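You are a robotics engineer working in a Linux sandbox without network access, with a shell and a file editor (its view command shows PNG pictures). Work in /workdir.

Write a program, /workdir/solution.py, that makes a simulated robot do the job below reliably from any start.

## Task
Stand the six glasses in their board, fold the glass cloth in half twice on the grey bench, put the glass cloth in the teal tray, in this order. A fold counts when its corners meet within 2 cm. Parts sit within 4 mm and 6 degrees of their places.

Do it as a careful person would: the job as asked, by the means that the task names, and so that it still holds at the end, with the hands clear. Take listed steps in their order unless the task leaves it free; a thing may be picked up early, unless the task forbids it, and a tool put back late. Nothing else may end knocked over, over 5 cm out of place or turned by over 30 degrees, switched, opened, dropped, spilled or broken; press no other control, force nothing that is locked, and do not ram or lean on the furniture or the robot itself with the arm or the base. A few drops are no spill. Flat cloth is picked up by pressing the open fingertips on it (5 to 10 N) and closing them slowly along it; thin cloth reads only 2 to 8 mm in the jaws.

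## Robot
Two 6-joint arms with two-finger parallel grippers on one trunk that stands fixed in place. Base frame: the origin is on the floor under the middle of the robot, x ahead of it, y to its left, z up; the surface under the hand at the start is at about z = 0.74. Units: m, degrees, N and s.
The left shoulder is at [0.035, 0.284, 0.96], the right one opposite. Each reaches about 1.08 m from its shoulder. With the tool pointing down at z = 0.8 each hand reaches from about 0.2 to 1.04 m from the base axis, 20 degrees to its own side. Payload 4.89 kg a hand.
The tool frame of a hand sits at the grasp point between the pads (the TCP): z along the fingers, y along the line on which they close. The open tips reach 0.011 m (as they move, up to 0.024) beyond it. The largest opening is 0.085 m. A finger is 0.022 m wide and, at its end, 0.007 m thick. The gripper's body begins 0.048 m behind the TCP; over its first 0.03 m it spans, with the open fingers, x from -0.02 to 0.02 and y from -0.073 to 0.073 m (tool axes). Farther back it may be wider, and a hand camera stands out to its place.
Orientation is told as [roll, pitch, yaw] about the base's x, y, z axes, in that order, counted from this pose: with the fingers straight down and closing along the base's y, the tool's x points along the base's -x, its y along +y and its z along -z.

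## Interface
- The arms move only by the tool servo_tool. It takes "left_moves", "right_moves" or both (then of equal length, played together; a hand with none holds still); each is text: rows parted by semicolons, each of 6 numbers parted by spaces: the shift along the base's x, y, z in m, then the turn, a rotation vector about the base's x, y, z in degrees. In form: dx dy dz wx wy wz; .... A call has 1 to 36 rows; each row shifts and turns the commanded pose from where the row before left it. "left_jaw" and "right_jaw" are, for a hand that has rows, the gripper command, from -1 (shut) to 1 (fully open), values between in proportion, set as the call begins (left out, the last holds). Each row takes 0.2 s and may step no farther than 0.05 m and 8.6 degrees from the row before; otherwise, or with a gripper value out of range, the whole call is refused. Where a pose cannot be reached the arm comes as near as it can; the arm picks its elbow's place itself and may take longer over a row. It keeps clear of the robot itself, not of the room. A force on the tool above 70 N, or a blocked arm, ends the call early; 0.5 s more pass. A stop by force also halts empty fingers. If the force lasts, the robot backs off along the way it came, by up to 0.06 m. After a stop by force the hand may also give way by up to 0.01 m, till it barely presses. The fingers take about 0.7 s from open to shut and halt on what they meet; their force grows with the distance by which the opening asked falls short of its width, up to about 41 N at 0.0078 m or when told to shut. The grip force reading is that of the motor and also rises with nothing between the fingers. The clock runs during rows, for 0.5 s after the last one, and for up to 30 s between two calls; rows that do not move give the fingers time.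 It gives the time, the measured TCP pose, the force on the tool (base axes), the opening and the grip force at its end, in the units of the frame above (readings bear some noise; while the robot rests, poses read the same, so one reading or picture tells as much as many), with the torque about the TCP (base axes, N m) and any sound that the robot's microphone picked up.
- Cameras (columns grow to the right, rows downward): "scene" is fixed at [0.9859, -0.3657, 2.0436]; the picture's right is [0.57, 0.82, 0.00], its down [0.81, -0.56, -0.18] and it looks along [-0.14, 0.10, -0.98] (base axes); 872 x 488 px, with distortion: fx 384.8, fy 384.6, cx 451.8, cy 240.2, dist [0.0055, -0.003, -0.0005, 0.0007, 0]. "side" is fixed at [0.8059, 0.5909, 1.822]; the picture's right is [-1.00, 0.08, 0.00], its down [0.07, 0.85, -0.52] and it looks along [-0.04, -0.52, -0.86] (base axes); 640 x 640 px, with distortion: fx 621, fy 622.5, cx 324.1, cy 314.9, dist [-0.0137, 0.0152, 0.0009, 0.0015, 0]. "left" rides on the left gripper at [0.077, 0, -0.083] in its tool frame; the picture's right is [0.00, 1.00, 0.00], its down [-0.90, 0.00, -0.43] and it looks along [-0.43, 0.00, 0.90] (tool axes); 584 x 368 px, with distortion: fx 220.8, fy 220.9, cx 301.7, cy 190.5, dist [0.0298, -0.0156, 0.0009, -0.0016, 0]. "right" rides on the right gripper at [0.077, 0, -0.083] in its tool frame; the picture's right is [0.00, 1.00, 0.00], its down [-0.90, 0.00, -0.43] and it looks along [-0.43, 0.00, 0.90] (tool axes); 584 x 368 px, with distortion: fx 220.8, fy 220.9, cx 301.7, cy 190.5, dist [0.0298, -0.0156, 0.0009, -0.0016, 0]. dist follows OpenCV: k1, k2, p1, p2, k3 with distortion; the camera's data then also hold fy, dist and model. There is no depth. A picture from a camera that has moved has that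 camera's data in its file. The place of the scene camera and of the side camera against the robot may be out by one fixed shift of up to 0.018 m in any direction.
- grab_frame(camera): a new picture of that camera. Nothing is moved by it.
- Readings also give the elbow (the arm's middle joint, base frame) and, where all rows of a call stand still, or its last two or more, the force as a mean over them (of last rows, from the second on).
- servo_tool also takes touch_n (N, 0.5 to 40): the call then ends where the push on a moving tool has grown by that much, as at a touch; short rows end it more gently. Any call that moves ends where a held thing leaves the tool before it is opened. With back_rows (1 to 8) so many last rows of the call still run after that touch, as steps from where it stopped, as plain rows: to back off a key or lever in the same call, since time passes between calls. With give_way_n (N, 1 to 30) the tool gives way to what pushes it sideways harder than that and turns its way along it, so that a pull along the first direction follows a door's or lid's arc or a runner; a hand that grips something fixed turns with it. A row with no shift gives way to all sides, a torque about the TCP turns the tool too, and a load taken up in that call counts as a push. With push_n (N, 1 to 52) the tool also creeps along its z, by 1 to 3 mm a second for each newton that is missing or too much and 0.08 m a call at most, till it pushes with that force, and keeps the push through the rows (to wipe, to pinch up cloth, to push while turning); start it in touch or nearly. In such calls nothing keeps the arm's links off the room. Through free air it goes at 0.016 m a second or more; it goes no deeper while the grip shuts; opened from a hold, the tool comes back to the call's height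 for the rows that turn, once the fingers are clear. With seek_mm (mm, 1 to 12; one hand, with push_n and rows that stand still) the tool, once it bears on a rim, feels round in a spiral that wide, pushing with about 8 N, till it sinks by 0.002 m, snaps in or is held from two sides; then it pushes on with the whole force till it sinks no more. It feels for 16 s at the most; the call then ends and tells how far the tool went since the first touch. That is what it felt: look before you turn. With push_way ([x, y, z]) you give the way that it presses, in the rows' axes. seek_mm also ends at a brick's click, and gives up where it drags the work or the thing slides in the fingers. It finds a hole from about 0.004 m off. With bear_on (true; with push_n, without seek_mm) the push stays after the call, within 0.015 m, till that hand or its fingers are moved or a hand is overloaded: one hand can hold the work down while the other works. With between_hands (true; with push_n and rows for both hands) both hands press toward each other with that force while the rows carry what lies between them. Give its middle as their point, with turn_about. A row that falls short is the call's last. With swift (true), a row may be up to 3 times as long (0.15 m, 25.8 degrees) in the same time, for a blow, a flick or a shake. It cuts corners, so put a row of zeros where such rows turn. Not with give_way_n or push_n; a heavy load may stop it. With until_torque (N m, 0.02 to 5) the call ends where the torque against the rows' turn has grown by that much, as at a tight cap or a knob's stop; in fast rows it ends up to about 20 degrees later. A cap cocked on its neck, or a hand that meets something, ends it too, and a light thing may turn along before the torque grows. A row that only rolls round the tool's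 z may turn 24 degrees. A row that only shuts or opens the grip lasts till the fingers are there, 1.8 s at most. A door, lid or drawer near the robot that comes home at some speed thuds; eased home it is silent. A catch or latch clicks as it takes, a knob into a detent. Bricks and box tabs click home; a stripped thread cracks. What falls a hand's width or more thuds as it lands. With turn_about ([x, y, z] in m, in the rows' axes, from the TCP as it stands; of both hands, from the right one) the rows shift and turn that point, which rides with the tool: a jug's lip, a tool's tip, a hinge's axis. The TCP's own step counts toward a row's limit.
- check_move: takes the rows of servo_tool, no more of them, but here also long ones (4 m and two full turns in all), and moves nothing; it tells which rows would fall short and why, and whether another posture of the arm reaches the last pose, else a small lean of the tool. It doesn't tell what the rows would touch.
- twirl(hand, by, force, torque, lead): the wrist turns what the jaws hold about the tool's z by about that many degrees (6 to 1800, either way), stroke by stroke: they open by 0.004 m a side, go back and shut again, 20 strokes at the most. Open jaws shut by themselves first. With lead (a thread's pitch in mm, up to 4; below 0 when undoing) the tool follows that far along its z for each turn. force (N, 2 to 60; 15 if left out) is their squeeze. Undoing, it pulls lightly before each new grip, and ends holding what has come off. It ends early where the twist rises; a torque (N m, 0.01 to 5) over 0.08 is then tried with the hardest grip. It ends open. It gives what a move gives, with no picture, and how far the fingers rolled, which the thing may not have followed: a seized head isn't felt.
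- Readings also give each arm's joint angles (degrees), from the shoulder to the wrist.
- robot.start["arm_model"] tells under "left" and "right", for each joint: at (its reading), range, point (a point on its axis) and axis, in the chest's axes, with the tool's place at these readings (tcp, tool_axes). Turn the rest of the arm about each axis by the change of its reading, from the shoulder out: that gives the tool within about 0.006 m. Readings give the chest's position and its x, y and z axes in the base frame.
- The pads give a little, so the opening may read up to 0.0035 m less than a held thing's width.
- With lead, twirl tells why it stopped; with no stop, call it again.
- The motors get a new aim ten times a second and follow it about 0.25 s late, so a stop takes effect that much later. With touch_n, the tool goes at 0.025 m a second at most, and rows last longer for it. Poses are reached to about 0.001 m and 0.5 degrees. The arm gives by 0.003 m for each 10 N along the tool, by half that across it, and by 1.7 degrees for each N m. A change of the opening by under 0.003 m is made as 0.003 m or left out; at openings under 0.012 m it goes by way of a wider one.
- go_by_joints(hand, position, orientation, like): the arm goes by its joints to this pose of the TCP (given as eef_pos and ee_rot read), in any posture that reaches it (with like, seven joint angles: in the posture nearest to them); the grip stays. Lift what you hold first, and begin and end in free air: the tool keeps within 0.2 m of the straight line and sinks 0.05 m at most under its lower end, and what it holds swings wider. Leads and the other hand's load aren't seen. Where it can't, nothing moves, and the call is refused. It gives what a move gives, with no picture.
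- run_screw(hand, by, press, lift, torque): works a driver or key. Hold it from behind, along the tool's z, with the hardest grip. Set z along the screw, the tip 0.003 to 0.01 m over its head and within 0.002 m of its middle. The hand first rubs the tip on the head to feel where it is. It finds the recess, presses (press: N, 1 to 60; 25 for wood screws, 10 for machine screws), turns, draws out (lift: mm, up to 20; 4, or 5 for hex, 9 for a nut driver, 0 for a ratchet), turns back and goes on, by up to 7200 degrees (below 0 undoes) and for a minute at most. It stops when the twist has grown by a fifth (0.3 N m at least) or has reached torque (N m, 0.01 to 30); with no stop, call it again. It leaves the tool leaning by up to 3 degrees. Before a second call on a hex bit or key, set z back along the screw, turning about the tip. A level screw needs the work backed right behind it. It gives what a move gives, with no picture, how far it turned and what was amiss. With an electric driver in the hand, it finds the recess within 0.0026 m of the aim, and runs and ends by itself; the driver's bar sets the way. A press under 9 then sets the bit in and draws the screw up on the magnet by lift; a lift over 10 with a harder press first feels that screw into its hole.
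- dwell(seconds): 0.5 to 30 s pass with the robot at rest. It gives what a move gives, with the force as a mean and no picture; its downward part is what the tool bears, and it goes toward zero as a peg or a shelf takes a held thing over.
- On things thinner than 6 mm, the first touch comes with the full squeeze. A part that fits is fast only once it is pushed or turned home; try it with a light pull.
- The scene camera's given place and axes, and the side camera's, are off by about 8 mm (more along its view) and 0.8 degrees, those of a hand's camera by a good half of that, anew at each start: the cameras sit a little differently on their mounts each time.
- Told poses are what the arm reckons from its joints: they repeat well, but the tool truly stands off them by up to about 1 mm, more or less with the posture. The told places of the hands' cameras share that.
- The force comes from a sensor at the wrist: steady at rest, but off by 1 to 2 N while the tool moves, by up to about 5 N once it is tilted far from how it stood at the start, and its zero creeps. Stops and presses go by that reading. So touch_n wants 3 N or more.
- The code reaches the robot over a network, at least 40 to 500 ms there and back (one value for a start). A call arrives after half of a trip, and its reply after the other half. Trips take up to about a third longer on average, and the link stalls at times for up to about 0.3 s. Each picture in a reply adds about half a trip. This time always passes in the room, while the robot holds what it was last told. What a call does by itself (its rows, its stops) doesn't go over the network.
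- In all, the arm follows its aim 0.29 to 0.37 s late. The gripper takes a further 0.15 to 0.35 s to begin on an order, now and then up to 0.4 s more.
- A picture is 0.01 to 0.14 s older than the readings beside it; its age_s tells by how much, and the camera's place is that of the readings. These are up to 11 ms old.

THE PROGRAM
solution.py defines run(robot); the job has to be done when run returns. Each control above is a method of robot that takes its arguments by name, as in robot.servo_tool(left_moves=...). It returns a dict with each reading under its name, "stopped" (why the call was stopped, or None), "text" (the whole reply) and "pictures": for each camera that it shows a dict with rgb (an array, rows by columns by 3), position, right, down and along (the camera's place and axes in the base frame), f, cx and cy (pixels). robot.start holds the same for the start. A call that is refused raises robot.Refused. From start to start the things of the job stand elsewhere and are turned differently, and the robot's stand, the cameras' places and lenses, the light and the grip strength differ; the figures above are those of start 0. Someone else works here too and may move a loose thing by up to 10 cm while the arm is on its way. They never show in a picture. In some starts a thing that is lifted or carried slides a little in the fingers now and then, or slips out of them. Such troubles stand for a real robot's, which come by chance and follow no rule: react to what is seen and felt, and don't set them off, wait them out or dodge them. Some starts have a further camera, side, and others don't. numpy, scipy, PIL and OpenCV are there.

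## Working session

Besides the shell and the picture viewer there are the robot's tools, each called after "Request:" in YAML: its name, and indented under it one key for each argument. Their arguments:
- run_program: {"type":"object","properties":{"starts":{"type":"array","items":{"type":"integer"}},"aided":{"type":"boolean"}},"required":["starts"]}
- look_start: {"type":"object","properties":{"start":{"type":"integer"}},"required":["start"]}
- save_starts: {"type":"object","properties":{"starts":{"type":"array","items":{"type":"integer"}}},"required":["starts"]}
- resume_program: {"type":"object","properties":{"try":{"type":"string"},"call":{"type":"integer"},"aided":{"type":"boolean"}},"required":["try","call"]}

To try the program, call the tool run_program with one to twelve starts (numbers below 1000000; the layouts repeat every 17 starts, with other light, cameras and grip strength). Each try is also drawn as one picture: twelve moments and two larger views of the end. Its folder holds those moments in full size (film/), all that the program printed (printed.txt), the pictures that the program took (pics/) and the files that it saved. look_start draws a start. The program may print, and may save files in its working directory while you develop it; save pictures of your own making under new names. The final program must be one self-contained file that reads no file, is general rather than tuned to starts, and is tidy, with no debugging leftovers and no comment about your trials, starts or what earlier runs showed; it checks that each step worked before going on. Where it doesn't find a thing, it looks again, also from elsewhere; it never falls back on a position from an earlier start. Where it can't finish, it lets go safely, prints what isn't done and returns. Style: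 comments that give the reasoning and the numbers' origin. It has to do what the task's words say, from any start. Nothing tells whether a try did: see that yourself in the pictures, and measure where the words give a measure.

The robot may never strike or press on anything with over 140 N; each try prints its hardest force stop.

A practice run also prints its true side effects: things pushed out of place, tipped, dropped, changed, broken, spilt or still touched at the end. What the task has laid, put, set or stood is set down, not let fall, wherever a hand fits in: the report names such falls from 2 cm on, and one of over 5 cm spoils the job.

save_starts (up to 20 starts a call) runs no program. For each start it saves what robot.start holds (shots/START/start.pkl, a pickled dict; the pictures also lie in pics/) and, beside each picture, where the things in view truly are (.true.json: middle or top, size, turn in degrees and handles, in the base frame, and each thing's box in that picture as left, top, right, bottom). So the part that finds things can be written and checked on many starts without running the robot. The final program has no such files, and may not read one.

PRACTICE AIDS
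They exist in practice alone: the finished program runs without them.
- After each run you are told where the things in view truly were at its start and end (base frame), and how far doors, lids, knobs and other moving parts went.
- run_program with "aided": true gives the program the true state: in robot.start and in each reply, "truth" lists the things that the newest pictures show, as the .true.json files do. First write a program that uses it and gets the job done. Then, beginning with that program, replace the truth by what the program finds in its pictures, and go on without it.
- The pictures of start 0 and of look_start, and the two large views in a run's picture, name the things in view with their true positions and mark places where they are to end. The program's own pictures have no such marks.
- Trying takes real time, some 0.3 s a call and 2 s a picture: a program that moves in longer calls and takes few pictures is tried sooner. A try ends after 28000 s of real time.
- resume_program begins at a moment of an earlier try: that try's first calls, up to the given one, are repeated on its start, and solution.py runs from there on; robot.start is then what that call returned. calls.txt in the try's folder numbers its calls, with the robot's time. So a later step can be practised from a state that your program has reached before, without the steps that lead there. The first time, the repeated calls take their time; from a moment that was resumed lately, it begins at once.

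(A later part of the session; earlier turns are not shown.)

Request:
run_program:
  starts: [2,3,4,5,6,7,12,16]
  aided: true

```text
start 2: the program crashed; ended at 106 s after 70 calls; force stops 0; side effects: none; picture: runs/007_start2/film.png
truly, at the start (base frame, m): tasting board middle [0.833, 0.342, 0.75], turned 157.0 degrees; tasting glass middle [0.593, 0.562, 0.77], turned 136.0 degrees; tasting glass middle [0.509, 0.332, 0.77], turned -74.0 degrees; tasting glass middle [0.515, 0.234, 0.77], turned -79.0 degrees; tasting glass middle [0.587, 0.458, 0.77], turned -24.0 degrees; tasting glass middle [0.5, 0.462, 0.77], turned 110.0 degrees; tasting glass middle [0.715, 0.194, 0.77], turned 75.0 degrees; glass cloth middle [0.621, 0.023, 0.762], its own corners [[0.606, 0.121, 0.758], [0.689, 0.069, 0.742], [0.659, 0.037, 0.802], [0.529, -0.084, 0.741]], 24% lying open; grey bench top [0.78, 0.05, 0.74], turned -90.0 degrees; linen tray top [0.714, -0.316, 0.744], turned -113.0 degrees; teal tray middle [0.714, -0.316, 0.752], turned -113.0 degrees
truly, at the end (base frame, m): tasting board middle [0.833, 0.342, 0.75], turned 157.0 degrees; tasting glass middle [0.82, 0.312, 0.776], turned 136.0 degrees; tasting glass middle [0.846, 0.372, 0.776], turned -74.0 degrees; tasting glass middle [0.787, 0.396, 0.776], turned -79.0 degrees; tasting glass middle [0.88, 0.287, 0.776], turned -26.0 degrees; tasting glass middle [0.761, 0.337, 0.776], turned 110.0 degrees; tasting glass middle [0.904, 0.346, 0.776], turned 76.0 degrees; glass cloth middle [0.621, 0.023, 0.762], its own corners [[0.606, 0.121, 0.758], [0.689, 0.069, 0.742], [0.659, 0.037, 0.802], [0.529, -0.084, 0.741]], 24% lying open; grey bench top [0.78, 0.05, 0.74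], turned -90.0 degrees; linen tray top [0.714, -0.316, 0.744], turned -113.0 degrees; teal tray middle [0.714, -0.316, 0.752], turned -113.0 degrees
GLASSES DONE call 70 106.1 119.43546628952026 [(0.776, 0), (0.776, 0), (0.776, 0), (0.776, 0), (0.776, 0), (0.776, 0)]
Traceback (most recent call last):
  File "solution.py", line 488, in run
    quick_glasses(robot,A); spread(robot,A)
                            ~~~~~~^^^^^^^^^
  File "solution.py", line 458, in spread
    room=Room(robot.T)
  File "solution.py", line 429, in __init__
    d=T['tasting board']; board=g.fill(rectangle(d['centre'],heading(d['yaw']),d['size']))
                                       ~~~~~~~~~^^^^^^^^^^^^^^^^^^^^^^^^^^^^^^^^^^^^^^^^^
  File "solution.py", line 77, in rectangle
    signs = np.array([(1, 1), (-1, 1), (-1, -1), (1, -1)]) * np.array(size) / 2
            ~~~~~~~~~~~~~~~~~~~~~~~~~~~~~~~~~~~~~~~~~~~~~~~^~~~~~~~~~~~~~~~
ValueError: operands could not be broadcast together with shapes (4,2) (3,)

start 3: the program crashed; ended at 110 s after 70 calls; force stops 0; side effects: none; picture: runs/007_start3/film.png
truly, at the start (base frame, m): tasting board middle [0.916, 0.388, 0.75], turned 165.0 degrees; tasting glass middle [0.629, 0.261, 0.77], turned -47.0 degrees; tasting glass middle [0.908, 0.243, 0.77], turned 74.0 degrees; tasting glass middle [0.833, 0.11, 0.77], turned -156.0 degrees; tasting glass middle [0.706, 0.118, 0.77], turned -37.0 degrees; tasting glass middle [0.708, 0.327, 0.77], turned 107.0 degrees; tasting glass middle [0.69, 0.443, 0.77], turned 165.0 degrees; glass cloth middle [0.832, -0.084, 0.76], its own corners [[0.799, 0.018, 0.756], [0.896, -0.015, 0.742], [0.862, -0.078, 0.783], [0.759, -0.196, 0.742]], 27% lying open; grey bench top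 [0.88, -0.05, 0.74], turned -90.0 degrees; linen tray top [0.853, -0.368, 0.744], turned -69.0 degrees; teal tray middle [0.853, -0.368, 0.752], turned -69.0 degrees
truly, at the end (base frame, m): tasting board middle [0.916, 0.388, 0.75], turned 165.0 degrees; tasting glass middle [0.863, 0.435, 0.776], turned -47.0 degrees; tasting glass middle [0.986, 0.401, 0.776], turned 75.0 degrees; tasting glass middle [0.908, 0.356, 0.776], turned -155.0 degrees; tasting glass middle [0.846, 0.373, 0.776], turned -37.0 degrees; tasting glass middle [0.97, 0.34, 0.776], turned 108.0 degrees; tasting glass middle [0.925, 0.418, 0.776], turned 164.0 degrees; glass cloth middle [0.832, -0.084, 0.76], its own corners [[0.799, 0.018, 0.756], [0.896, -0.015, 0.742], [0.862, -0.078, 0.783], [0.759, -0.196, 0.742]], 27% lying open; grey bench top [0.88, -0.05, 0.74], turned -90.0 degrees; linen tray top [0.853, -0.368, 0.744], turned -69.0 degrees
GLASSES DONE call 70 109.5 120.25925850868225 [(0.776, 0), (0.776, 0), (0.776, 0), (0.776, 0), (0.776, 0), (0.776, 0)]
Traceback (most recent call last):
  File "solution.py", line 488, in run
    quick_glasses(robot,A); spread(robot,A)
                            ~~~~~~^^^^^^^^^
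  File "solution.py", line 458, in spread
    room=Room(robot.T)
  File "solution.py", line 429, in __init__
    d=T['tasting board']; board=g.fill(rectangle(d['centre'],heading(d['yaw']),d['size']))
                                       ~~~~~~~~~^^^^^^^^^^^^^^^^^^^^^^^^^^^^^^^^^^^^^^^^^
  File "solution.py", line 77, in rectangle
    signs = np.array([(1, 1), (-1, 1), (-1, -1), (1, -1)]) * np.array(size) / 2
            ~~~~~~~~~~~~~~~~~~~~~~~~~~~~~~~~~~~~~~~~~~~~~~~^~~~~~~~~~~~~~~~
ValueError: operands could not be broadcast together with shapes (4,2) (3,)

start 4: the program crashed; ended at 92 s after 70 calls; force stops 0; side effects: none; picture: runs/007_start4/film.png
truly, at the start (base frame, m): tasting board middle [0.838, 0.305, 0.75], turned -98.0 degrees; tasting glass middle [0.586, 0.304, 0.77], turned 46.0 degrees; tasting glass middle [0.591, 0.197, 0.77], turned -105.0 degrees; tasting glass middle [0.646, 0.047, 0.77], turned -151.0 degrees; tasting glass middle [0.681, 0.407, 0.77], turned 93.0 degrees; tasting glass middle [0.683, 0.308, 0.77], turned -146.0 degrees; tasting glass middle [0.69, 0.129, 0.77], turned 54.0 degrees; glass cloth middle [0.743, -0.121, 0.761], its own corners [[0.756, -0.017, 0.757], [0.821, -0.086, 0.742], [0.796, -0.139, 0.777], [0.582, -0.183, 0.742]], 27% lying open; grey bench top [0.88, -0.05, 0.74], turned -90.0 degrees; linen tray top [0.81, -0.441, 0.744], turned -73.0 degrees
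truly, at the end (base frame, m): tasting board middle [0.844, 0.306, 0.75], turned -96.0 degrees; tasting glass middle [0.817, 0.25, 0.778], turned 35.0 degrees; tasting glass middle [0.818, 0.373, 0.776], turned -100.0 degrees; tasting glass middle [0.822, 0.317, 0.778], turned -171.0 degrees; tasting glass middle [0.883, 0.367, 0.776], turned 99.0 degrees; tasting glass middle [0.882, 0.24, 0.779], turned -148.0 degrees; tasting glass middle [0.876, 0.302, 0.776], turned 56.0 degrees; glass cloth middle [0.743, -0.121, 0.761], its own corners [[0.756, -0.017, 0.757], [0.821, -0.086, 0.742], [0.796, -0.139, 0.777], [0.582, -0.183, 0.742]], 27% lying open; grey bench top [0.88, -0.05, 0.74], turned -90.0 degrees; linen tray top [0.81, -0.441, 0.744], turned -73.0 degrees
BOARD MOVED [0.838 0.305] {'name': 'tasting board', 'centre': [0.844, 0.306, 0.75], 'size': [0.196, 0.132, 0.02], 'yaw': -96.0, 'tilt': 0, 'foot_top_z': [0.74, 0.76]}
GLASSES DONE call 70 92.1 107.78179168701172 [(0.778, 49), (0.776, 0), (0.778, 47), (0.776, 0), (0.779, 44), (0.776, 0)]
Traceback (most recent call last):
  File "solution.py", line 488, in run
    quick_glasses(robot,A); spread(robot,A)
                            ~~~~~~^^^^^^^^^
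  File "solution.py", line 458, in spread
    room=Room(robot.T)
  File "solution.py", line 429, in __init__
    d=T['tasting board']; board=g.fill(rectangle(d['centre'],heading(d['yaw']),d['size']))
                                       ~~~~~~~~~^^^^^^^^^^^^^^^^^^^^^^^^^^^^^^^^^^^^^^^^^
  File "solution.py", line 77, in rectangle
    signs = np.array([(1, 1), (-1, 1), (-1, -1), (1, -1)]) * np.array(size) / 2
            ~~~~~~~~~~~~~~~~~~~~~~~~~~~~~~~~~~~~~~~~~~~~~~~^~~~~~~~~~~~~~~~
ValueError: operands could not be broadcast together with shapes (4,2) (3,)

start 5: the program crashed; ended at 111 s after 70 calls; force stops 0; side effects: flight board on the floor; flight glass broken; flight glass broken; flight glass broken; picture: runs/007_start5/film.png
truly, at the start (base frame, m): tasting board middle [0.835, 0.333, 0.75], turned -116.0 degrees; tasting glass middle [0.576, 0.397, 0.77], turned -102.0 degrees; tasting glass middle [0.811, 0.048, 0.77], turned 12.0 degrees; tasting glass middle [0.544, 0.223, 0.77], turned 3.0 degrees; tasting glass middle [0.559, 0.308, 0.77], turned -167.0 degrees; tasting glass middle [0.663, 0.265, 0.77], turned 31.0 degrees; tasting glass middle [0.637, 0.118, 0.77], turned 179.0 degrees; glass cloth middle [0.748, -0.069, 0.761], its own corners [[0.79, 0.032, 0.752], [0.822, -0.057, 0.742], [0.776, -0.072, 0.796], [0.632, -0.12, 0.741]], 24% lying open; grey bench top [0.83, -0.1, 0.74], turned -90.0 degrees; linen tray top [0.813, -0.443, 0.744], turned -93.0 degrees; teal tray middle [0.813, -0.443, 0.752], turned -93.0 degrees
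truly, at the end (base frame, m): tasting board middle [1.114, 0.895, 0.01], turned 142.0 degrees; tasting glass middle [-7.79, 4.172, -60.018], turned 71.0 degrees; tasting glass middle [0.836, 0.388, 0.76], turned -30.0 degrees; tasting glass middle [0.778, 0.29, 0.77], turned 2.0 degrees; tasting glass middle [-7.782, 7.127, -59.991], turned -137.0 degrees; tasting glass middle [-7.803, 8.128, -60.02], turned -39.0 degrees; tasting glass middle [0.806, 0.349, 0.77], turned 175.0 degrees; glass cloth middle [0.748, -0.069, 0.761], its own corners [[0.79, 0.032, 0.752], [0.822, -0.057, 0.742], [0.776, -0.072, 0.796], [0.632, -0.12, 0.741]], 24% lying open; grey bench top [0.83, -0.1, 0.74], turned -90.0 degrees; linen tray top [0.813, -0.443, 0.744], turned -93.0 degrees
INHAND [-0.0003 -0.0006  0.002 ] 0
BOARD MOVED [0.835 0.333] {'name': 'tasting board', 'centre': [0.851, 0.513, 0.75], 'size': [0.196, 0.132, 0.02], 'yaw': -117.0, 'tilt': 0, 'foot_top_z': [0.74, 0.76]}
   [47] ['heard: crash, crash, crash, thud, thud, thud']
BOARD MOVED [0.835 0.333] {'name': 'tasting board', 'centre': [1.114, 0.895, 0.01], 'size': [0.196, 0.132, 0.02], 'yaw': 142.0, 'tilt': 180, 'foot_top_z': [0.0, 0.02]}
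BOARD MOVED [0.835 0.333] {'name': 'tasting board', 'centre': [1.114, 0.895, 0.01], 'size': [0.196, 0.132, 0.02], 'yaw': 142.0, 'tilt': 180, 'foot_top_z': [0.0, 0.02]}
GLASSES DONE call 70 110.8 110.70335578918457 [(-60.018, 127), (0.76, 85), (0.77, 0), (-59.991, 73), (-60.02, 132), (0.77, 0)]
Traceback (most recent call last):
  File "solution.py", line 488, in run
    quick_glasses(robot,A); spread(robot,A)
                            ~~~~~~^^^^^^^^^
  File "solution.py", line 458, in spread
    room=Room(robot.T)
  File "solution.py", line 429, in __init__
    d=T['tasting board']; board=g.fill(rectangle(d['centre'],heading(d['yaw']),d['size']))
                                       ~~~~~~~~~^^^^^^^^^^^^^^^^^^^^^^^^^^^^^^^^^^^^^^^^^
  File "solution.py", line 77, in rectangle
    signs = np.array([(1, 1), (-1, 1), (-1, -1), (1, -1)]) * np.array(size) / 2
            ~~~~~~~~~~~~~~~~~~~~~~~~~~~~~~~~~~~~~~~~~~~~~~~^~~~~~~~~~~~~~~~
ValueError: operands could not be broadcast together with shapes (4,2) (3,)

start 6: the program crashed; ended at 106 s after 70 calls; force stops 0; side effects: none; picture: runs/007_start6/film.png
truly, at the start (base frame, m): tasting board middle [0.811, 0.241, 0.75], turned 75.0 degrees; tasting glass middle [0.653, 0.187, 0.77], turned -9.0 degrees; tasting glass middle [0.509, 0.193, 0.77], turned 164.0 degrees; tasting glass middle [0.494, 0.325, 0.77], turned -158.0 degrees; tasting glass middle [0.538, 0.423, 0.77], turned 93.0 degrees; tasting glass middle [0.619, 0.421, 0.77], turned 130.0 degrees; tasting glass middle [0.665, 0.047, 0.77], turned -128.0 degrees; glass cloth middle [0.655, -0.153, 0.76], its own corners [[0.635, -0.05, 0.754], [0.726, -0.095, 0.742], [0.684, -0.134, 0.787], [0.541, -0.268, 0.749]], 26%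 lying open; grey bench top [0.78, -0.1, 0.74], turned -90.0 degrees; linen tray top [0.651, -0.414, 0.744], turned -103.0 degrees; teal tray middle [0.651, -0.414, 0.752], turned -103.0 degrees
truly, at the end (base frame, m): tasting board middle [0.811, 0.242, 0.75], turned 75.0 degrees; tasting glass middle [0.858, 0.296, 0.776], turned -9.0 degrees; tasting glass middle [0.797, 0.311, 0.776], turned 163.0 degrees; tasting glass middle [0.763, 0.187, 0.776], turned -157.0 degrees; tasting glass middle [0.781, 0.25, 0.776], turned 93.0 degrees; tasting glass middle [0.841, 0.233, 0.776], turned 130.0 degrees; tasting glass middle [0.825, 0.171, 0.776], turned -128.0 degrees; glass cloth middle [0.655, -0.153, 0.76], its own corners [[0.635, -0.05, 0.754], [0.726, -0.095, 0.742], [0.684, -0.134, 0.787], [0.541, -0.268, 0.749]], 26% lying open; grey bench top [0.78, -0.1, 0.74], turned -90.0 degrees; linen tray top [0.651, -0.414, 0.744], turned -103.0 degrees; teal tray middle [0.651, -0.414, 0.752], turned -103.0 degrees
GLASSES DONE call 70 105.5 119.57775020599365 [(0.776, 0), (0.776, 0), (0.776, 0), (0.776, 0), (0.776, 0), (0.776, 0)]
Traceback (most recent call last):
  File "solution.py", line 488, in run
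    quick_glasses(robot,A); spread(robot,A)
                            ~~~~~~^^^^^^^^^
  File "solution.py", line 458, in spread
    room=Room(robot.T)
  File "solution.py", line 429, in __init__
    d=T['tasting board']; board=g.fill(rectangle(d['centre'],heading(d['yaw']),d['size']))
                                       ~~~~~~~~~^^^^^^^^^^^^^^^^^^^^^^^^^^^^^^^^^^^^^^^^^
  File "solution.py", line 77, in rectangle
    signs = np.array([(1, 1), (-1, 1), (-1, -1), (1, -1)]) * np.array(size) / 2
            ~~~~~~~~~~~~~~~~~~~~~~~~~~~~~~~~~~~~~~~~~~~~~~~^~~~~~~~~~~~~~~~
ValueError: operands could not be broadcast together with shapes (4,2) (3,)

start 7: the program crashed; ended at 109 s after 70 calls; force stops 0; side effects: none; picture: runs/007_start7/film.png
truly, at the start (base frame, m): tasting board middle [0.876, 0.242, 0.75], turned 19.0 degrees; tasting glass middle [0.677, 0.318, 0.77], turned -43.0 degrees; tasting glass middle [0.755, 0.432, 0.77], turned -142.0 degrees; tasting glass middle [0.616, 0.231, 0.77], turned 120.0 degrees; tasting glass middle [0.513, 0.418, 0.77], turned -33.0 degrees; tasting glass middle [0.603, 0.341, 0.77], turned -2.0 degrees; tasting glass middle [0.559, 0.116, 0.77], turned 153.0 degrees; glass cloth middle [0.673, -0.078, 0.76], its own corners [[0.639, 0.025, 0.749], [0.738, -0.01, 0.742], [0.674, -0.071, 0.792], [0.599, -0.199, 0.741]], 25% lying open; grey bench top [0.78, 0.0, 0.74], turned -90.0 degrees; linen tray top [0.757, -0.401, 0.744], turned -101.0 degrees; teal tray middle [0.757, -0.401, 0.752], turned -101.0 degrees
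truly, at the end (base frame, m): tasting board middle [0.876, 0.242, 0.75], turned 19.0 degrees; tasting glass middle [0.947, 0.234, 0.776], turned -43.0 degrees; tasting glass middle [0.926, 0.294, 0.776], turned -142.0 degrees; tasting glass middle [0.887, 0.213, 0.776], turned 120.0 degrees; tasting glass middle [0.805, 0.25, 0.776], turned -33.0 degrees; tasting glass middle [0.866, 0.273, 0.776], turned -2.0 degrees; tasting glass middle [0.826, 0.191, 0.776], turned 153.0 degrees; glass cloth middle [0.673, -0.078, 0.76], its own corners [[0.639, 0.025, 0.749], [0.738, -0.01, 0.742], [0.674, -0.071, 0.792], [0.599, -0.199, 0.741]], 25% lying open; grey bench top [0.78, 0.0, 0.74], turned -90.0 degrees; linen tray top [0.757, -0.401, 0.744], turned -101.0 degrees; teal tray middle [0.757, -0.401, 0.752], turned -101.0 degrees
GLASSES DONE call 70 108.8 113.36034083366394 [(0.776, 0), (0.776, 0), (0.776, 0), (0.776, 0), (0.776, 0), (0.776, 0)]
Traceback (most recent call last):
  File "solution.py", line 488, in run
    quick_glasses(robot,A); spread(robot,A)
                            ~~~~~~^^^^^^^^^
  File "solution.py", line 458, in spread
    room=Room(robot.T)
  File "solution.py", line 429, in __init__
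    d=T['tasting board']; board=g.fill(rectangle(d['centre'],heading(d['yaw']),d['size']))
                                       ~~~~~~~~~^^^^^^^^^^^^^^^^^^^^^^^^^^^^^^^^^^^^^^^^^
  File "solution.py", line 77, in rectangle
    signs = np.array([(1, 1), (-1, 1), (-1, -1), (1, -1)]) * np.array(size) / 2
            ~~~~~~~~~~~~~~~~~~~~~~~~~~~~~~~~~~~~~~~~~~~~~~~^~~~~~~~~~~~~~~~
ValueError: operands could not be broadcast together with shapes (4,2) (3,)

start 12: the program crashed; ended at 115 s after 79 calls; force stops 0; side effects: none; picture: runs/007_start12/film.png
truly, at the start (base frame, m): tasting board middle [0.809, 0.263, 0.75], turned -27.0 degrees; tasting glass middle [0.522, 0.305, 0.77], turned 127.0 degrees; tasting glass middle [0.651, 0.163, 0.77], turned -5.0 degrees; tasting glass middle [0.59, -0.035, 0.77], turned -42.0 degrees; tasting glass middle [0.559, 0.206, 0.77], turned 0.0 degrees; tasting glass middle [0.699, -0.005, 0.77], turned 46.0 degrees; tasting glass middle [0.606, 0.283, 0.77], turned -37.0 degrees; glass cloth middle [0.647, -0.143, 0.761], its own corners [[0.637, -0.041, 0.75], [0.723, -0.073, 0.742], [0.672, -0.156, 0.782], [0.527, -0.256, 0.744]], 27% lying open; grey bench top [0.78, -0.15, 0.74], turned -90.0 degrees; linen tray top [0.743, -0.516, 0.744], turned -69.0 degrees; teal tray middle [0.743, -0.516, 0.752], turned -69.0 degrees
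truly, at the end (base frame, m): tasting board middle [0.809, 0.263, 0.75], turned -27.0 degrees; tasting glass middle [0.765, 0.32, 0.776], turned 127.0 degrees; tasting glass middle [0.881, 0.263, 0.776], turned -2.0 degrees; tasting glass middle [0.736, 0.263, 0.776], turned -29.0 degrees; tasting glass middle [0.824, 0.291, 0.776], turned -4.0 degrees; tasting glass middle [0.795, 0.235, 0.776], turned 43.0 degrees; tasting glass middle [0.852, 0.206, 0.776], turned -37.0 degrees; glass cloth middle [0.647, -0.143, 0.761], its own corners [[0.637, -0.041, 0.75], [0.723, -0.073, 0.742], [0.672, -0.156, 0.782], [0.527, -0.256, 0.744]], 27% lying open; grey bench top [0.78, -0.15, 0.74], turned -90.0 degrees; linen tray top [0.743, -0.516, 0.744], turned -69.0 degrees; teal tray middle [0.743, -0.516, 0.752], turned -69.0 degrees
   [64 t=93.7] STOP stopped in row 5 (left hand): the held thing left the tool; the commanded pose is now the measured one
LOST stopped in row 5 (left hand): the held thing left the tool; the commanded pose is now the measured one from [ 0.59  -0.035] to [0.7374 0.2635] at [0.6261 0.0386 0.8255] {'name': 'tasting glass', 'centre': [0.598, -0.015, 0.77], 'size': [0.046, 0.045, 0.06], 'yaw': -29.0, 'tilt': 0, 'foot_top_z': [0.74, 0.8]}
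GLASSES DONE call 79 114.6 126.46315407752991 [(0.776, 0), (0.776, 0), (0.776, 0), (0.776, 0), (0.776, 0), (0.776, 0)]
Traceback (most recent call last):
  File "solution.py", line 488, in run
    quick_glasses(robot,A); spread(robot,A)
                            ~~~~~~^^^^^^^^^
  File "solution.py", line 458, in spread
    room=Room(robot.T)
  File "solution.py", line 429, in __init__
    d=T['tasting board']; board=g.fill(rectangle(d['centre'],heading(d['yaw']),d['size']))
                                       ~~~~~~~~~^^^^^^^^^^^^^^^^^^^^^^^^^^^^^^^^^^^^^^^^^
  File "solution.py", line 77, in rectangle
    signs = np.array([(1, 1), (-1, 1), (-1, -1), (1, -1)]) * np.array(size) / 2
            ~~~~~~~~~~~~~~~~~~~~~~~~~~~~~~~~~~~~~~~~~~~~~~~^~~~~~~~~~~~~~~~
ValueError: operands could not be broadcast together with shapes (4,2) (3,)

start 16: the program crashed; ended at 105 s after 70 calls; force stops 0; side effects: none; picture: runs/007_start16/film.png
truly, at the start (base frame, m): tasting board middle [0.9, 0.047, 0.75], turned 78.0 degrees; tasting glass middle [0.579, 0.269, 0.77], turned 174.0 degrees; tasting glass middle [0.638, 0.183, 0.77], turned 113.0 degrees; tasting glass middle [0.689, 0.097, 0.77], turned -173.0 degrees; tasting glass middle [0.887, 0.327, 0.77], turned 121.0 degrees; tasting glass middle [0.767, 0.125, 0.77], turned 70.0 degrees; tasting glass middle [0.651, -0.058, 0.77], turned 99.0 degrees; glass cloth middle [0.686, -0.209, 0.762], its own corners [[0.662, -0.109, 0.753], [0.755, -0.137, 0.742], [0.72, -0.196, 0.793], [0.595, -0.318, 0.741]], 25% lying open; grey bench top [0.88, -0.15, 0.74], turned -90.0 degrees; linen tray top [0.724, -0.484, 0.744], turned -90.0 degrees; teal tray middle [0.724, -0.484, 0.752],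 turned -90.0 degrees
truly, at the end (base frame, m): tasting board middle [0.9, 0.047, 0.75], turned 78.0 degrees; tasting glass middle [0.882, 0.116, 0.776], turned 174.0 degrees; tasting glass middle [0.869, 0.055, 0.776], turned 113.0 degrees; tasting glass middle [0.932, 0.04, 0.776], turned -173.0 degrees; tasting glass middle [0.856, -0.009, 0.776], turned 121.0 degrees; tasting glass middle [0.918, -0.022, 0.776], turned 70.0 degrees; tasting glass middle [0.944, 0.104, 0.776], turned 99.0 degrees; glass cloth middle [0.686, -0.209, 0.762], its own corners [[0.662, -0.109, 0.753], [0.755, -0.137, 0.742], [0.72, -0.196, 0.793], [0.595, -0.318, 0.741]], 25% lying open; grey bench top [0.88, -0.15, 0.74], turned -90.0 degrees; linen tray top [0.724, -0.484, 0.744], turned -90.0 degrees; teal tray middle [0.724, -0.484, 0.752], turned -90.0 degrees
GLASSES DONE call 70 104.8 118.8658516407013 [(0.776, 0), (0.776, 0), (0.776, 0), (0.776, 0), (0.776, 0), (0.776, 0)]
Traceback (most recent call last):
  File "solution.py", line 488, in run
    quick_glasses(robot,A); spread(robot,A)
                            ~~~~~~^^^^^^^^^
  File "solution.py", line 458, in spread
    room=Room(robot.T)
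  File "solution.py", line 429, in __init__
    d=T['tasting board']; board=g.fill(rectangle(d['centre'],heading(d['yaw']),d['size']))
                                       ~~~~~~~~~^^^^^^^^^^^^^^^^^^^^^^^^^^^^^^^^^^^^^^^^^
  File "solution.py", line 77, in rectangle
    signs = np.array([(1, 1), (-1, 1), (-1, -1), (1, -1)]) * np.array(size) / 2
            ~~~~~~~~~~~~~~~~~~~~~~~~~~~~~~~~~~~~~~~~~~~~~~~^~~~~~~~~~~~~~~~
ValueError: operands could not be broadcast together with shapes (4,2) (3,)
```

```bash
cd /workdir && ls -la . src dev runs && cat src/10_core.py
```

```text
.:
total 68
drwxr-xr-x  9 agent agent  4096 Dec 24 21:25 .
drwxr-xr-x 22 root  root   4096 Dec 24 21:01 ..
drwxr-xr-x  2 agent agent  4096 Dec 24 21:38 __pycache__
drwxr-xr-x  2 agent agent  4096 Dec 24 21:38 dev
drwxr-xr-x  2 agent agent  4096 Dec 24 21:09 pics
drwxr-xr-x 17 agent agent  4096 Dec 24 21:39 runs
drwxr-xr-x 35 agent agent  4096 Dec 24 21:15 shots
-rw-r--r--  1 agent agent 25925 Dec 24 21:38 solution.py
drwxr-xr-x  2 agent agent  4096 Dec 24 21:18 src
drwxr-xr-x  3 agent agent  4096 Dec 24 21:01 start0

dev:
total 52
drwxr-xr-x 2 agent agent 4096 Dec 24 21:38 .
drwxr-xr-x 9 agent agent 4096 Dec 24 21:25 ..
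-rw-r--r-- 1 agent agent 1242 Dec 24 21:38 aid.py
-rw-r--r-- 1 agent agent 1481 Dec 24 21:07 base0.py
-rwxr-xr-x 1 agent agent  155 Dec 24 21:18 build.sh
-rw-r--r-- 1 agent agent 6391 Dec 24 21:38 cl.py
-rw-r--r-- 1 agent agent 1261 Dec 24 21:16 lib.py
-rw-r--r-- 1 agent agent  601 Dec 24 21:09 mont.py
-rw-r--r-- 1 agent agent 3305 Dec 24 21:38 qg.py
-rw-r--r-- 1 agent agent 1602 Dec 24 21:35 t_room.py
-rw-r--r-- 1 agent agent   97 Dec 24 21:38 x.py
-rw-r--r-- 1 agent agent 3426 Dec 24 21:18 x_glass.py

runs:
total 68
drwxr-xr-x 17 agent agent 4096 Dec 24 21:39 .
drwxr-xr-x  9 agent agent 4096 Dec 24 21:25 ..
drwxr-xr-x  4 agent agent 4096 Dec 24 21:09 002_start0
drwxr-xr-x  4 agent agent 4096 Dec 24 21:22 004_start0
drwxr-xr-x  4 agent agent 4096 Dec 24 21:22 004_start1
drwxr-xr-x  4 agent agent 4096 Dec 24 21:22 004_start13
drwxr-xr-x  4 agent agent 4096 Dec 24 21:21 004_start15
drwxr-xr-x  4 agent agent 4096 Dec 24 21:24 005_start13
drwxr-xr-x  4 agent agent 4096 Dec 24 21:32 006_start0
drwxr-xr-x  4 agent agent 4096 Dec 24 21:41 007_start12
drwxr-xr-x  4 agent agent 4096 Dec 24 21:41 007_start16
drwxr-xr-x  4 agent agent 4096 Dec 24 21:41 007_start2
drwxr-xr-x  4 agent agent 4096 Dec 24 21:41 007_start3
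drwxr-xr-x  4 agent agent 4096 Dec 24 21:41 007_start4
drwxr-xr-x  4 agent agent 4096 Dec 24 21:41 007_start5
drwxr-xr-x  4 agent agent 4096 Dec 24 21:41 007_start6
drwxr-xr-x  4 agent agent 4096 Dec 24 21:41 007_start7

src:
total 28
drwxr-xr-x 2 agent agent 4096 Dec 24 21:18 .
drwxr-xr-x 9 agent agent 4096 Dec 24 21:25 ..
-rw-r--r-- 1 agent agent 8538 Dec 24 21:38 10_core.py
-rw-r--r-- 1 agent agent 4020 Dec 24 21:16 20_cam.py
-rw-r--r-- 1 agent agent 2332 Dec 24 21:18 40_glassplan.py
import math

import cv2
import numpy as np
from scipy import ndimage
from scipy.optimize import least_squares
from scipy.spatial.transform import Rotation

HANDS = ("left", "right")
SIDE = {"left": 1.0, "right": -1.0}
OTHER = {"left": "right", "right": "left"}
TOP = 0.74                                  # the bench top, from the robot's description
OPEN = 0.085                                # largest opening
TOOL_DOWN = np.diag([-1.0, 1.0, -1.0])      # the tool's axes at roll = pitch = yaw = 0


class Trouble(Exception):
    """A step that cannot be done; the text says what is left undone."""


# ---------------------------------------------------------------- geometry

def norm(v):
    return float(np.linalg.norm(v))


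def unit(v):
    v = np.asarray(v, float)
    return v / max(norm(v), 1e-9)


def heading(degrees):
    return np.array([math.cos(math.radians(degrees)), math.sin(math.radians(degrees))])


def bearing(v):
    return math.degrees(math.atan2(v[1], v[0]))


def across(v):
    return np.array([-v[1], v[0]])


def wrap(degrees, period=360.0):
    return (degrees + period / 2) % period - period / 2


def at(xy, z):
    """Points of the plane (one or many) lifted to height z."""
    xy = np.asarray(xy, float)[..., :2]
    return np.concatenate([xy, np.broadcast_to(np.asarray(z, float), xy.shape[:-1])[..., None]], -1)


def pose(xy, z, yaw=0.0, pitch=0.0, roll=0.0):
    """A hand's pose: x, y, z, roll, pitch, yaw. The yaw is not wrapped: it tells which way round to turn."""
    return np.array([xy[0], xy[1], z, roll, pitch, yaw], float)


def axes(p):
    """The tool's axes (columns) at a pose."""
    return Rotation.from_euler("xyz", p[3:], degrees=True).as_matrix() @ TOOL_DOWN


def raised(p, dz):
    return p + np.array([0, 0, dz, 0, 0, 0])


def leaned(p, toward, degrees):
    """The pose tipped about its TCP so that the fingers swing toward a direction of the plane."""
    tip = Rotation.from_rotvec(at(-across(unit(toward)), 0.0) * math.radians(degrees))
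    angles = (tip * Rotation.from_euler("xyz", p[3:], degrees=True)).as_euler("xyz", degrees=True)
    return np.r_[p[:3], angles[:2], p[5] + wrap(angles[2] - p[5])]


def rectangle(centre, along, size):
    """Corners, counter-clockwise, of a rectangle whose first side runs along a unit vector."""
    signs = np.array([(1, 1), (-1, 1), (-1, -1), (1, -1)]) * np.array(size) / 2
    return np.asarray(centre)[:2] + signs[:, :1] * along + signs[:, 1:] * across(along)


# ---------------------------------------------------------------- the arms

class Linkage:
    """Reach of one arm in the posture that it starts in, from the link lengths in arm_model."""

    def __init__(self, hand, start):
        model = start["arm_model"][hand]
        points = np.array(model["point"]) + start["chest position"]
        self.side = SIDE[hand]
        self.base = points[0]
        lift_axis = np.array(model["axis"][1])
        upper = points[3] - points[1]
        self.span = norm(upper - lift_axis * (upper @ lift_axis)) + norm(points[4] - points[3])
        self.offset = abs((points[5] - self.base) @ lift_axis)
        to_tcp = np.array(model["tcp"]) + start["chest position"] - points[5]
        self.tool = abs(to_tcp @ np.array(model["axis"][6]))
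        self.knuckle = math.sqrt(to_tcp @ to_tcp - self.tool ** 2)

    def solve(self, p):
        """Spare reach (m), bearing of the arm's plane and place of the first wrist joint at a pose."""
        z = axes(p)[:, 2]
        wrist = p[:3] - self.tool * z
        out = (wrist - self.base)[:2]
        turn = bearing(out) + self.side * math.degrees(math.asin(min(1.0, self.offset / norm(out))))
        normal = at(across(heading(turn)), 0.0)
        joint = wrist - self.knuckle * unit(np.cross(z, normal)) + self.side * self.offset * normal
        return self.span - norm(joint - self.base), turn, joint

    def reaches(self, p, spare=0.012):
        """True if the elbow stays a little bent and the last joint within 170 of its 175 degrees."""
        left_over, turn, _ = self.solve(p)
        return left_over >= spare and abs(p[5] - turn) <= 170.0

    def eased(self, p):
        """The pose, with the fingers swung outward as far as it takes to reach it."""
        out = (p[:3] - self.base)[:2]
        for degrees in range(0, 62, 2):
            q = leaned(p, out, degrees)
            if self.solve(q)[0] >= 0.02:
                break
        return q


class Arms:
    """Moves both hands along way points and keeps the newest readings."""

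    def __init__(self, robot):
        self.robot = robot
        self.reading = robot.start
        self.linkage = {h: Linkage(h, robot.start) for h in HANDS}
        self.aim = {h: self.measured(h, 0.0) for h in HANDS}

    def measured(self, hand, near_yaw=None):
        p = np.array(list(self.reading[hand + "_eef_pos"]) + list(self.reading[hand + "_ee_rot"]), float)
        near_yaw = self.aim[hand][5] if near_yaw is None else near_yaw
        p[5] = near_yaw + wrap(p[5] - near_yaw)
        return p

    def width(self, hand):
        return self.reading[hand + "_grip_width"]

    def force(self, hand):
        return np.array(self.reading.get(hand + "_mean force", self.reading[hand + "_contact_force"]))

    def go(self, ways, speed=0.22, opening=None, wait=0, ease=True, **options):
        """Moves the hands through their way points together; returns why it was stopped, or None.

        ways maps a hand to one pose or a list of poses (lists of equal length). speed is in m/s,
        opening (m, by hand) is set as the move begins, wait adds so many rows at rest.
        """
        tracks = {h: np.vstack([self.aim[h], np.reshape(w, (-1, 6))]) for h, w in ways.items()}
        # A row lasts 0.2 s and may hold 0.05 m and 8.6 degrees; 7.5 leaves room for turns about two axes.
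        legs = np.max([np.maximum(np.linalg.norm(np.diff(t[:, :3], axis=0), axis=1) / (0.2 * min(speed, 0.24)),
                                  np.linalg.norm(np.diff(t[:, 3:], axis=0), axis=1) / 7.5)
                       for t in tracks.values()], axis=0)
        knots = np.concatenate([[0.0], np.cumsum(legs + 1e-9)])
        if knots[-1] < 1e-6:
            pace = np.ones(0)
        elif ease and knots[-1] > 1.5:
            # Half steps at both ends keep what is carried from swinging.
            pace = np.array([0.5] + [1.0] * math.ceil(knots[-1] - 1.0) + [0.5])
        else:
            pace = np.ones(math.ceil(knots[-1] - 1e-6))
        marks = np.concatenate([[0.0], np.cumsum(pace) / max(pace.sum(), 1e-9) * knots[-1],
                                [knots[-1]] * (wait if len(pace) else max(wait, 1))])
        poses = {h: np.stack([np.interp(marks, knots, t[:, k]) for k in range(6)], 1) for h, t in tracks.items()}
        jaws = {h + "_jaw": float(np.clip(2 * w / OPEN - 1, -1, 1)) for h, w in (opening or {}).items()}
        for first in range(0, len(marks) - 1, 36):
            part = {h: p[first:first + 37] for h, p in poses.items()}
            rows = {h + "_moves": self.rows(p) for h, p in part.items()}
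            self.reading = self.robot.servo_tool(**rows, **jaws, **options)
            stopped = self.reading["stopped"]
            for h, p in part.items():
                self.aim[h] = p[-1].copy()
                if stopped or "push_n" in options:
                    # The robot has put the commanded pose where the tool got to, less the arm's give
                    # of 0.3 mm for each newton.
                    self.aim[h][:3] = self.measured(h)[:3]
                    self.aim[h][2] -= 0.0003 * max(0.0, self.force(h)[2])
                    if stopped and np.ptp(p[:, 3:], axis=0).max() > 0.1:
                        self.aim[h][3:] = self.measured(h)[3:]
            if stopped:
                return stopped
            jaws = {}
        return None

    @staticmethod
    def rows(poses):
        turns = Rotation.from_euler("xyz", poses[:, 3:], degrees=True)
        steps = np.hstack([np.diff(poses[:, :3], axis=0), (turns[1:] * turns[:-1].inv()).as_rotvec(degrees=True)])
        return ";".join(" ".join("%.6f" % v for v in step) for step in steps)

    def grip(self, opening, wait=5, **options):
        """Sets the opening of the hands named, at rest."""
        return self.go({h: self.aim[h] for h in opening}, opening=opening, wait=wait, **options)

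    def resync(self, hands=HANDS):
        """Takes the resting pose in free air as the commanded one, so that errors do not add up."""
        for h in hands:
            self.aim[h] = self.measured(h)
```

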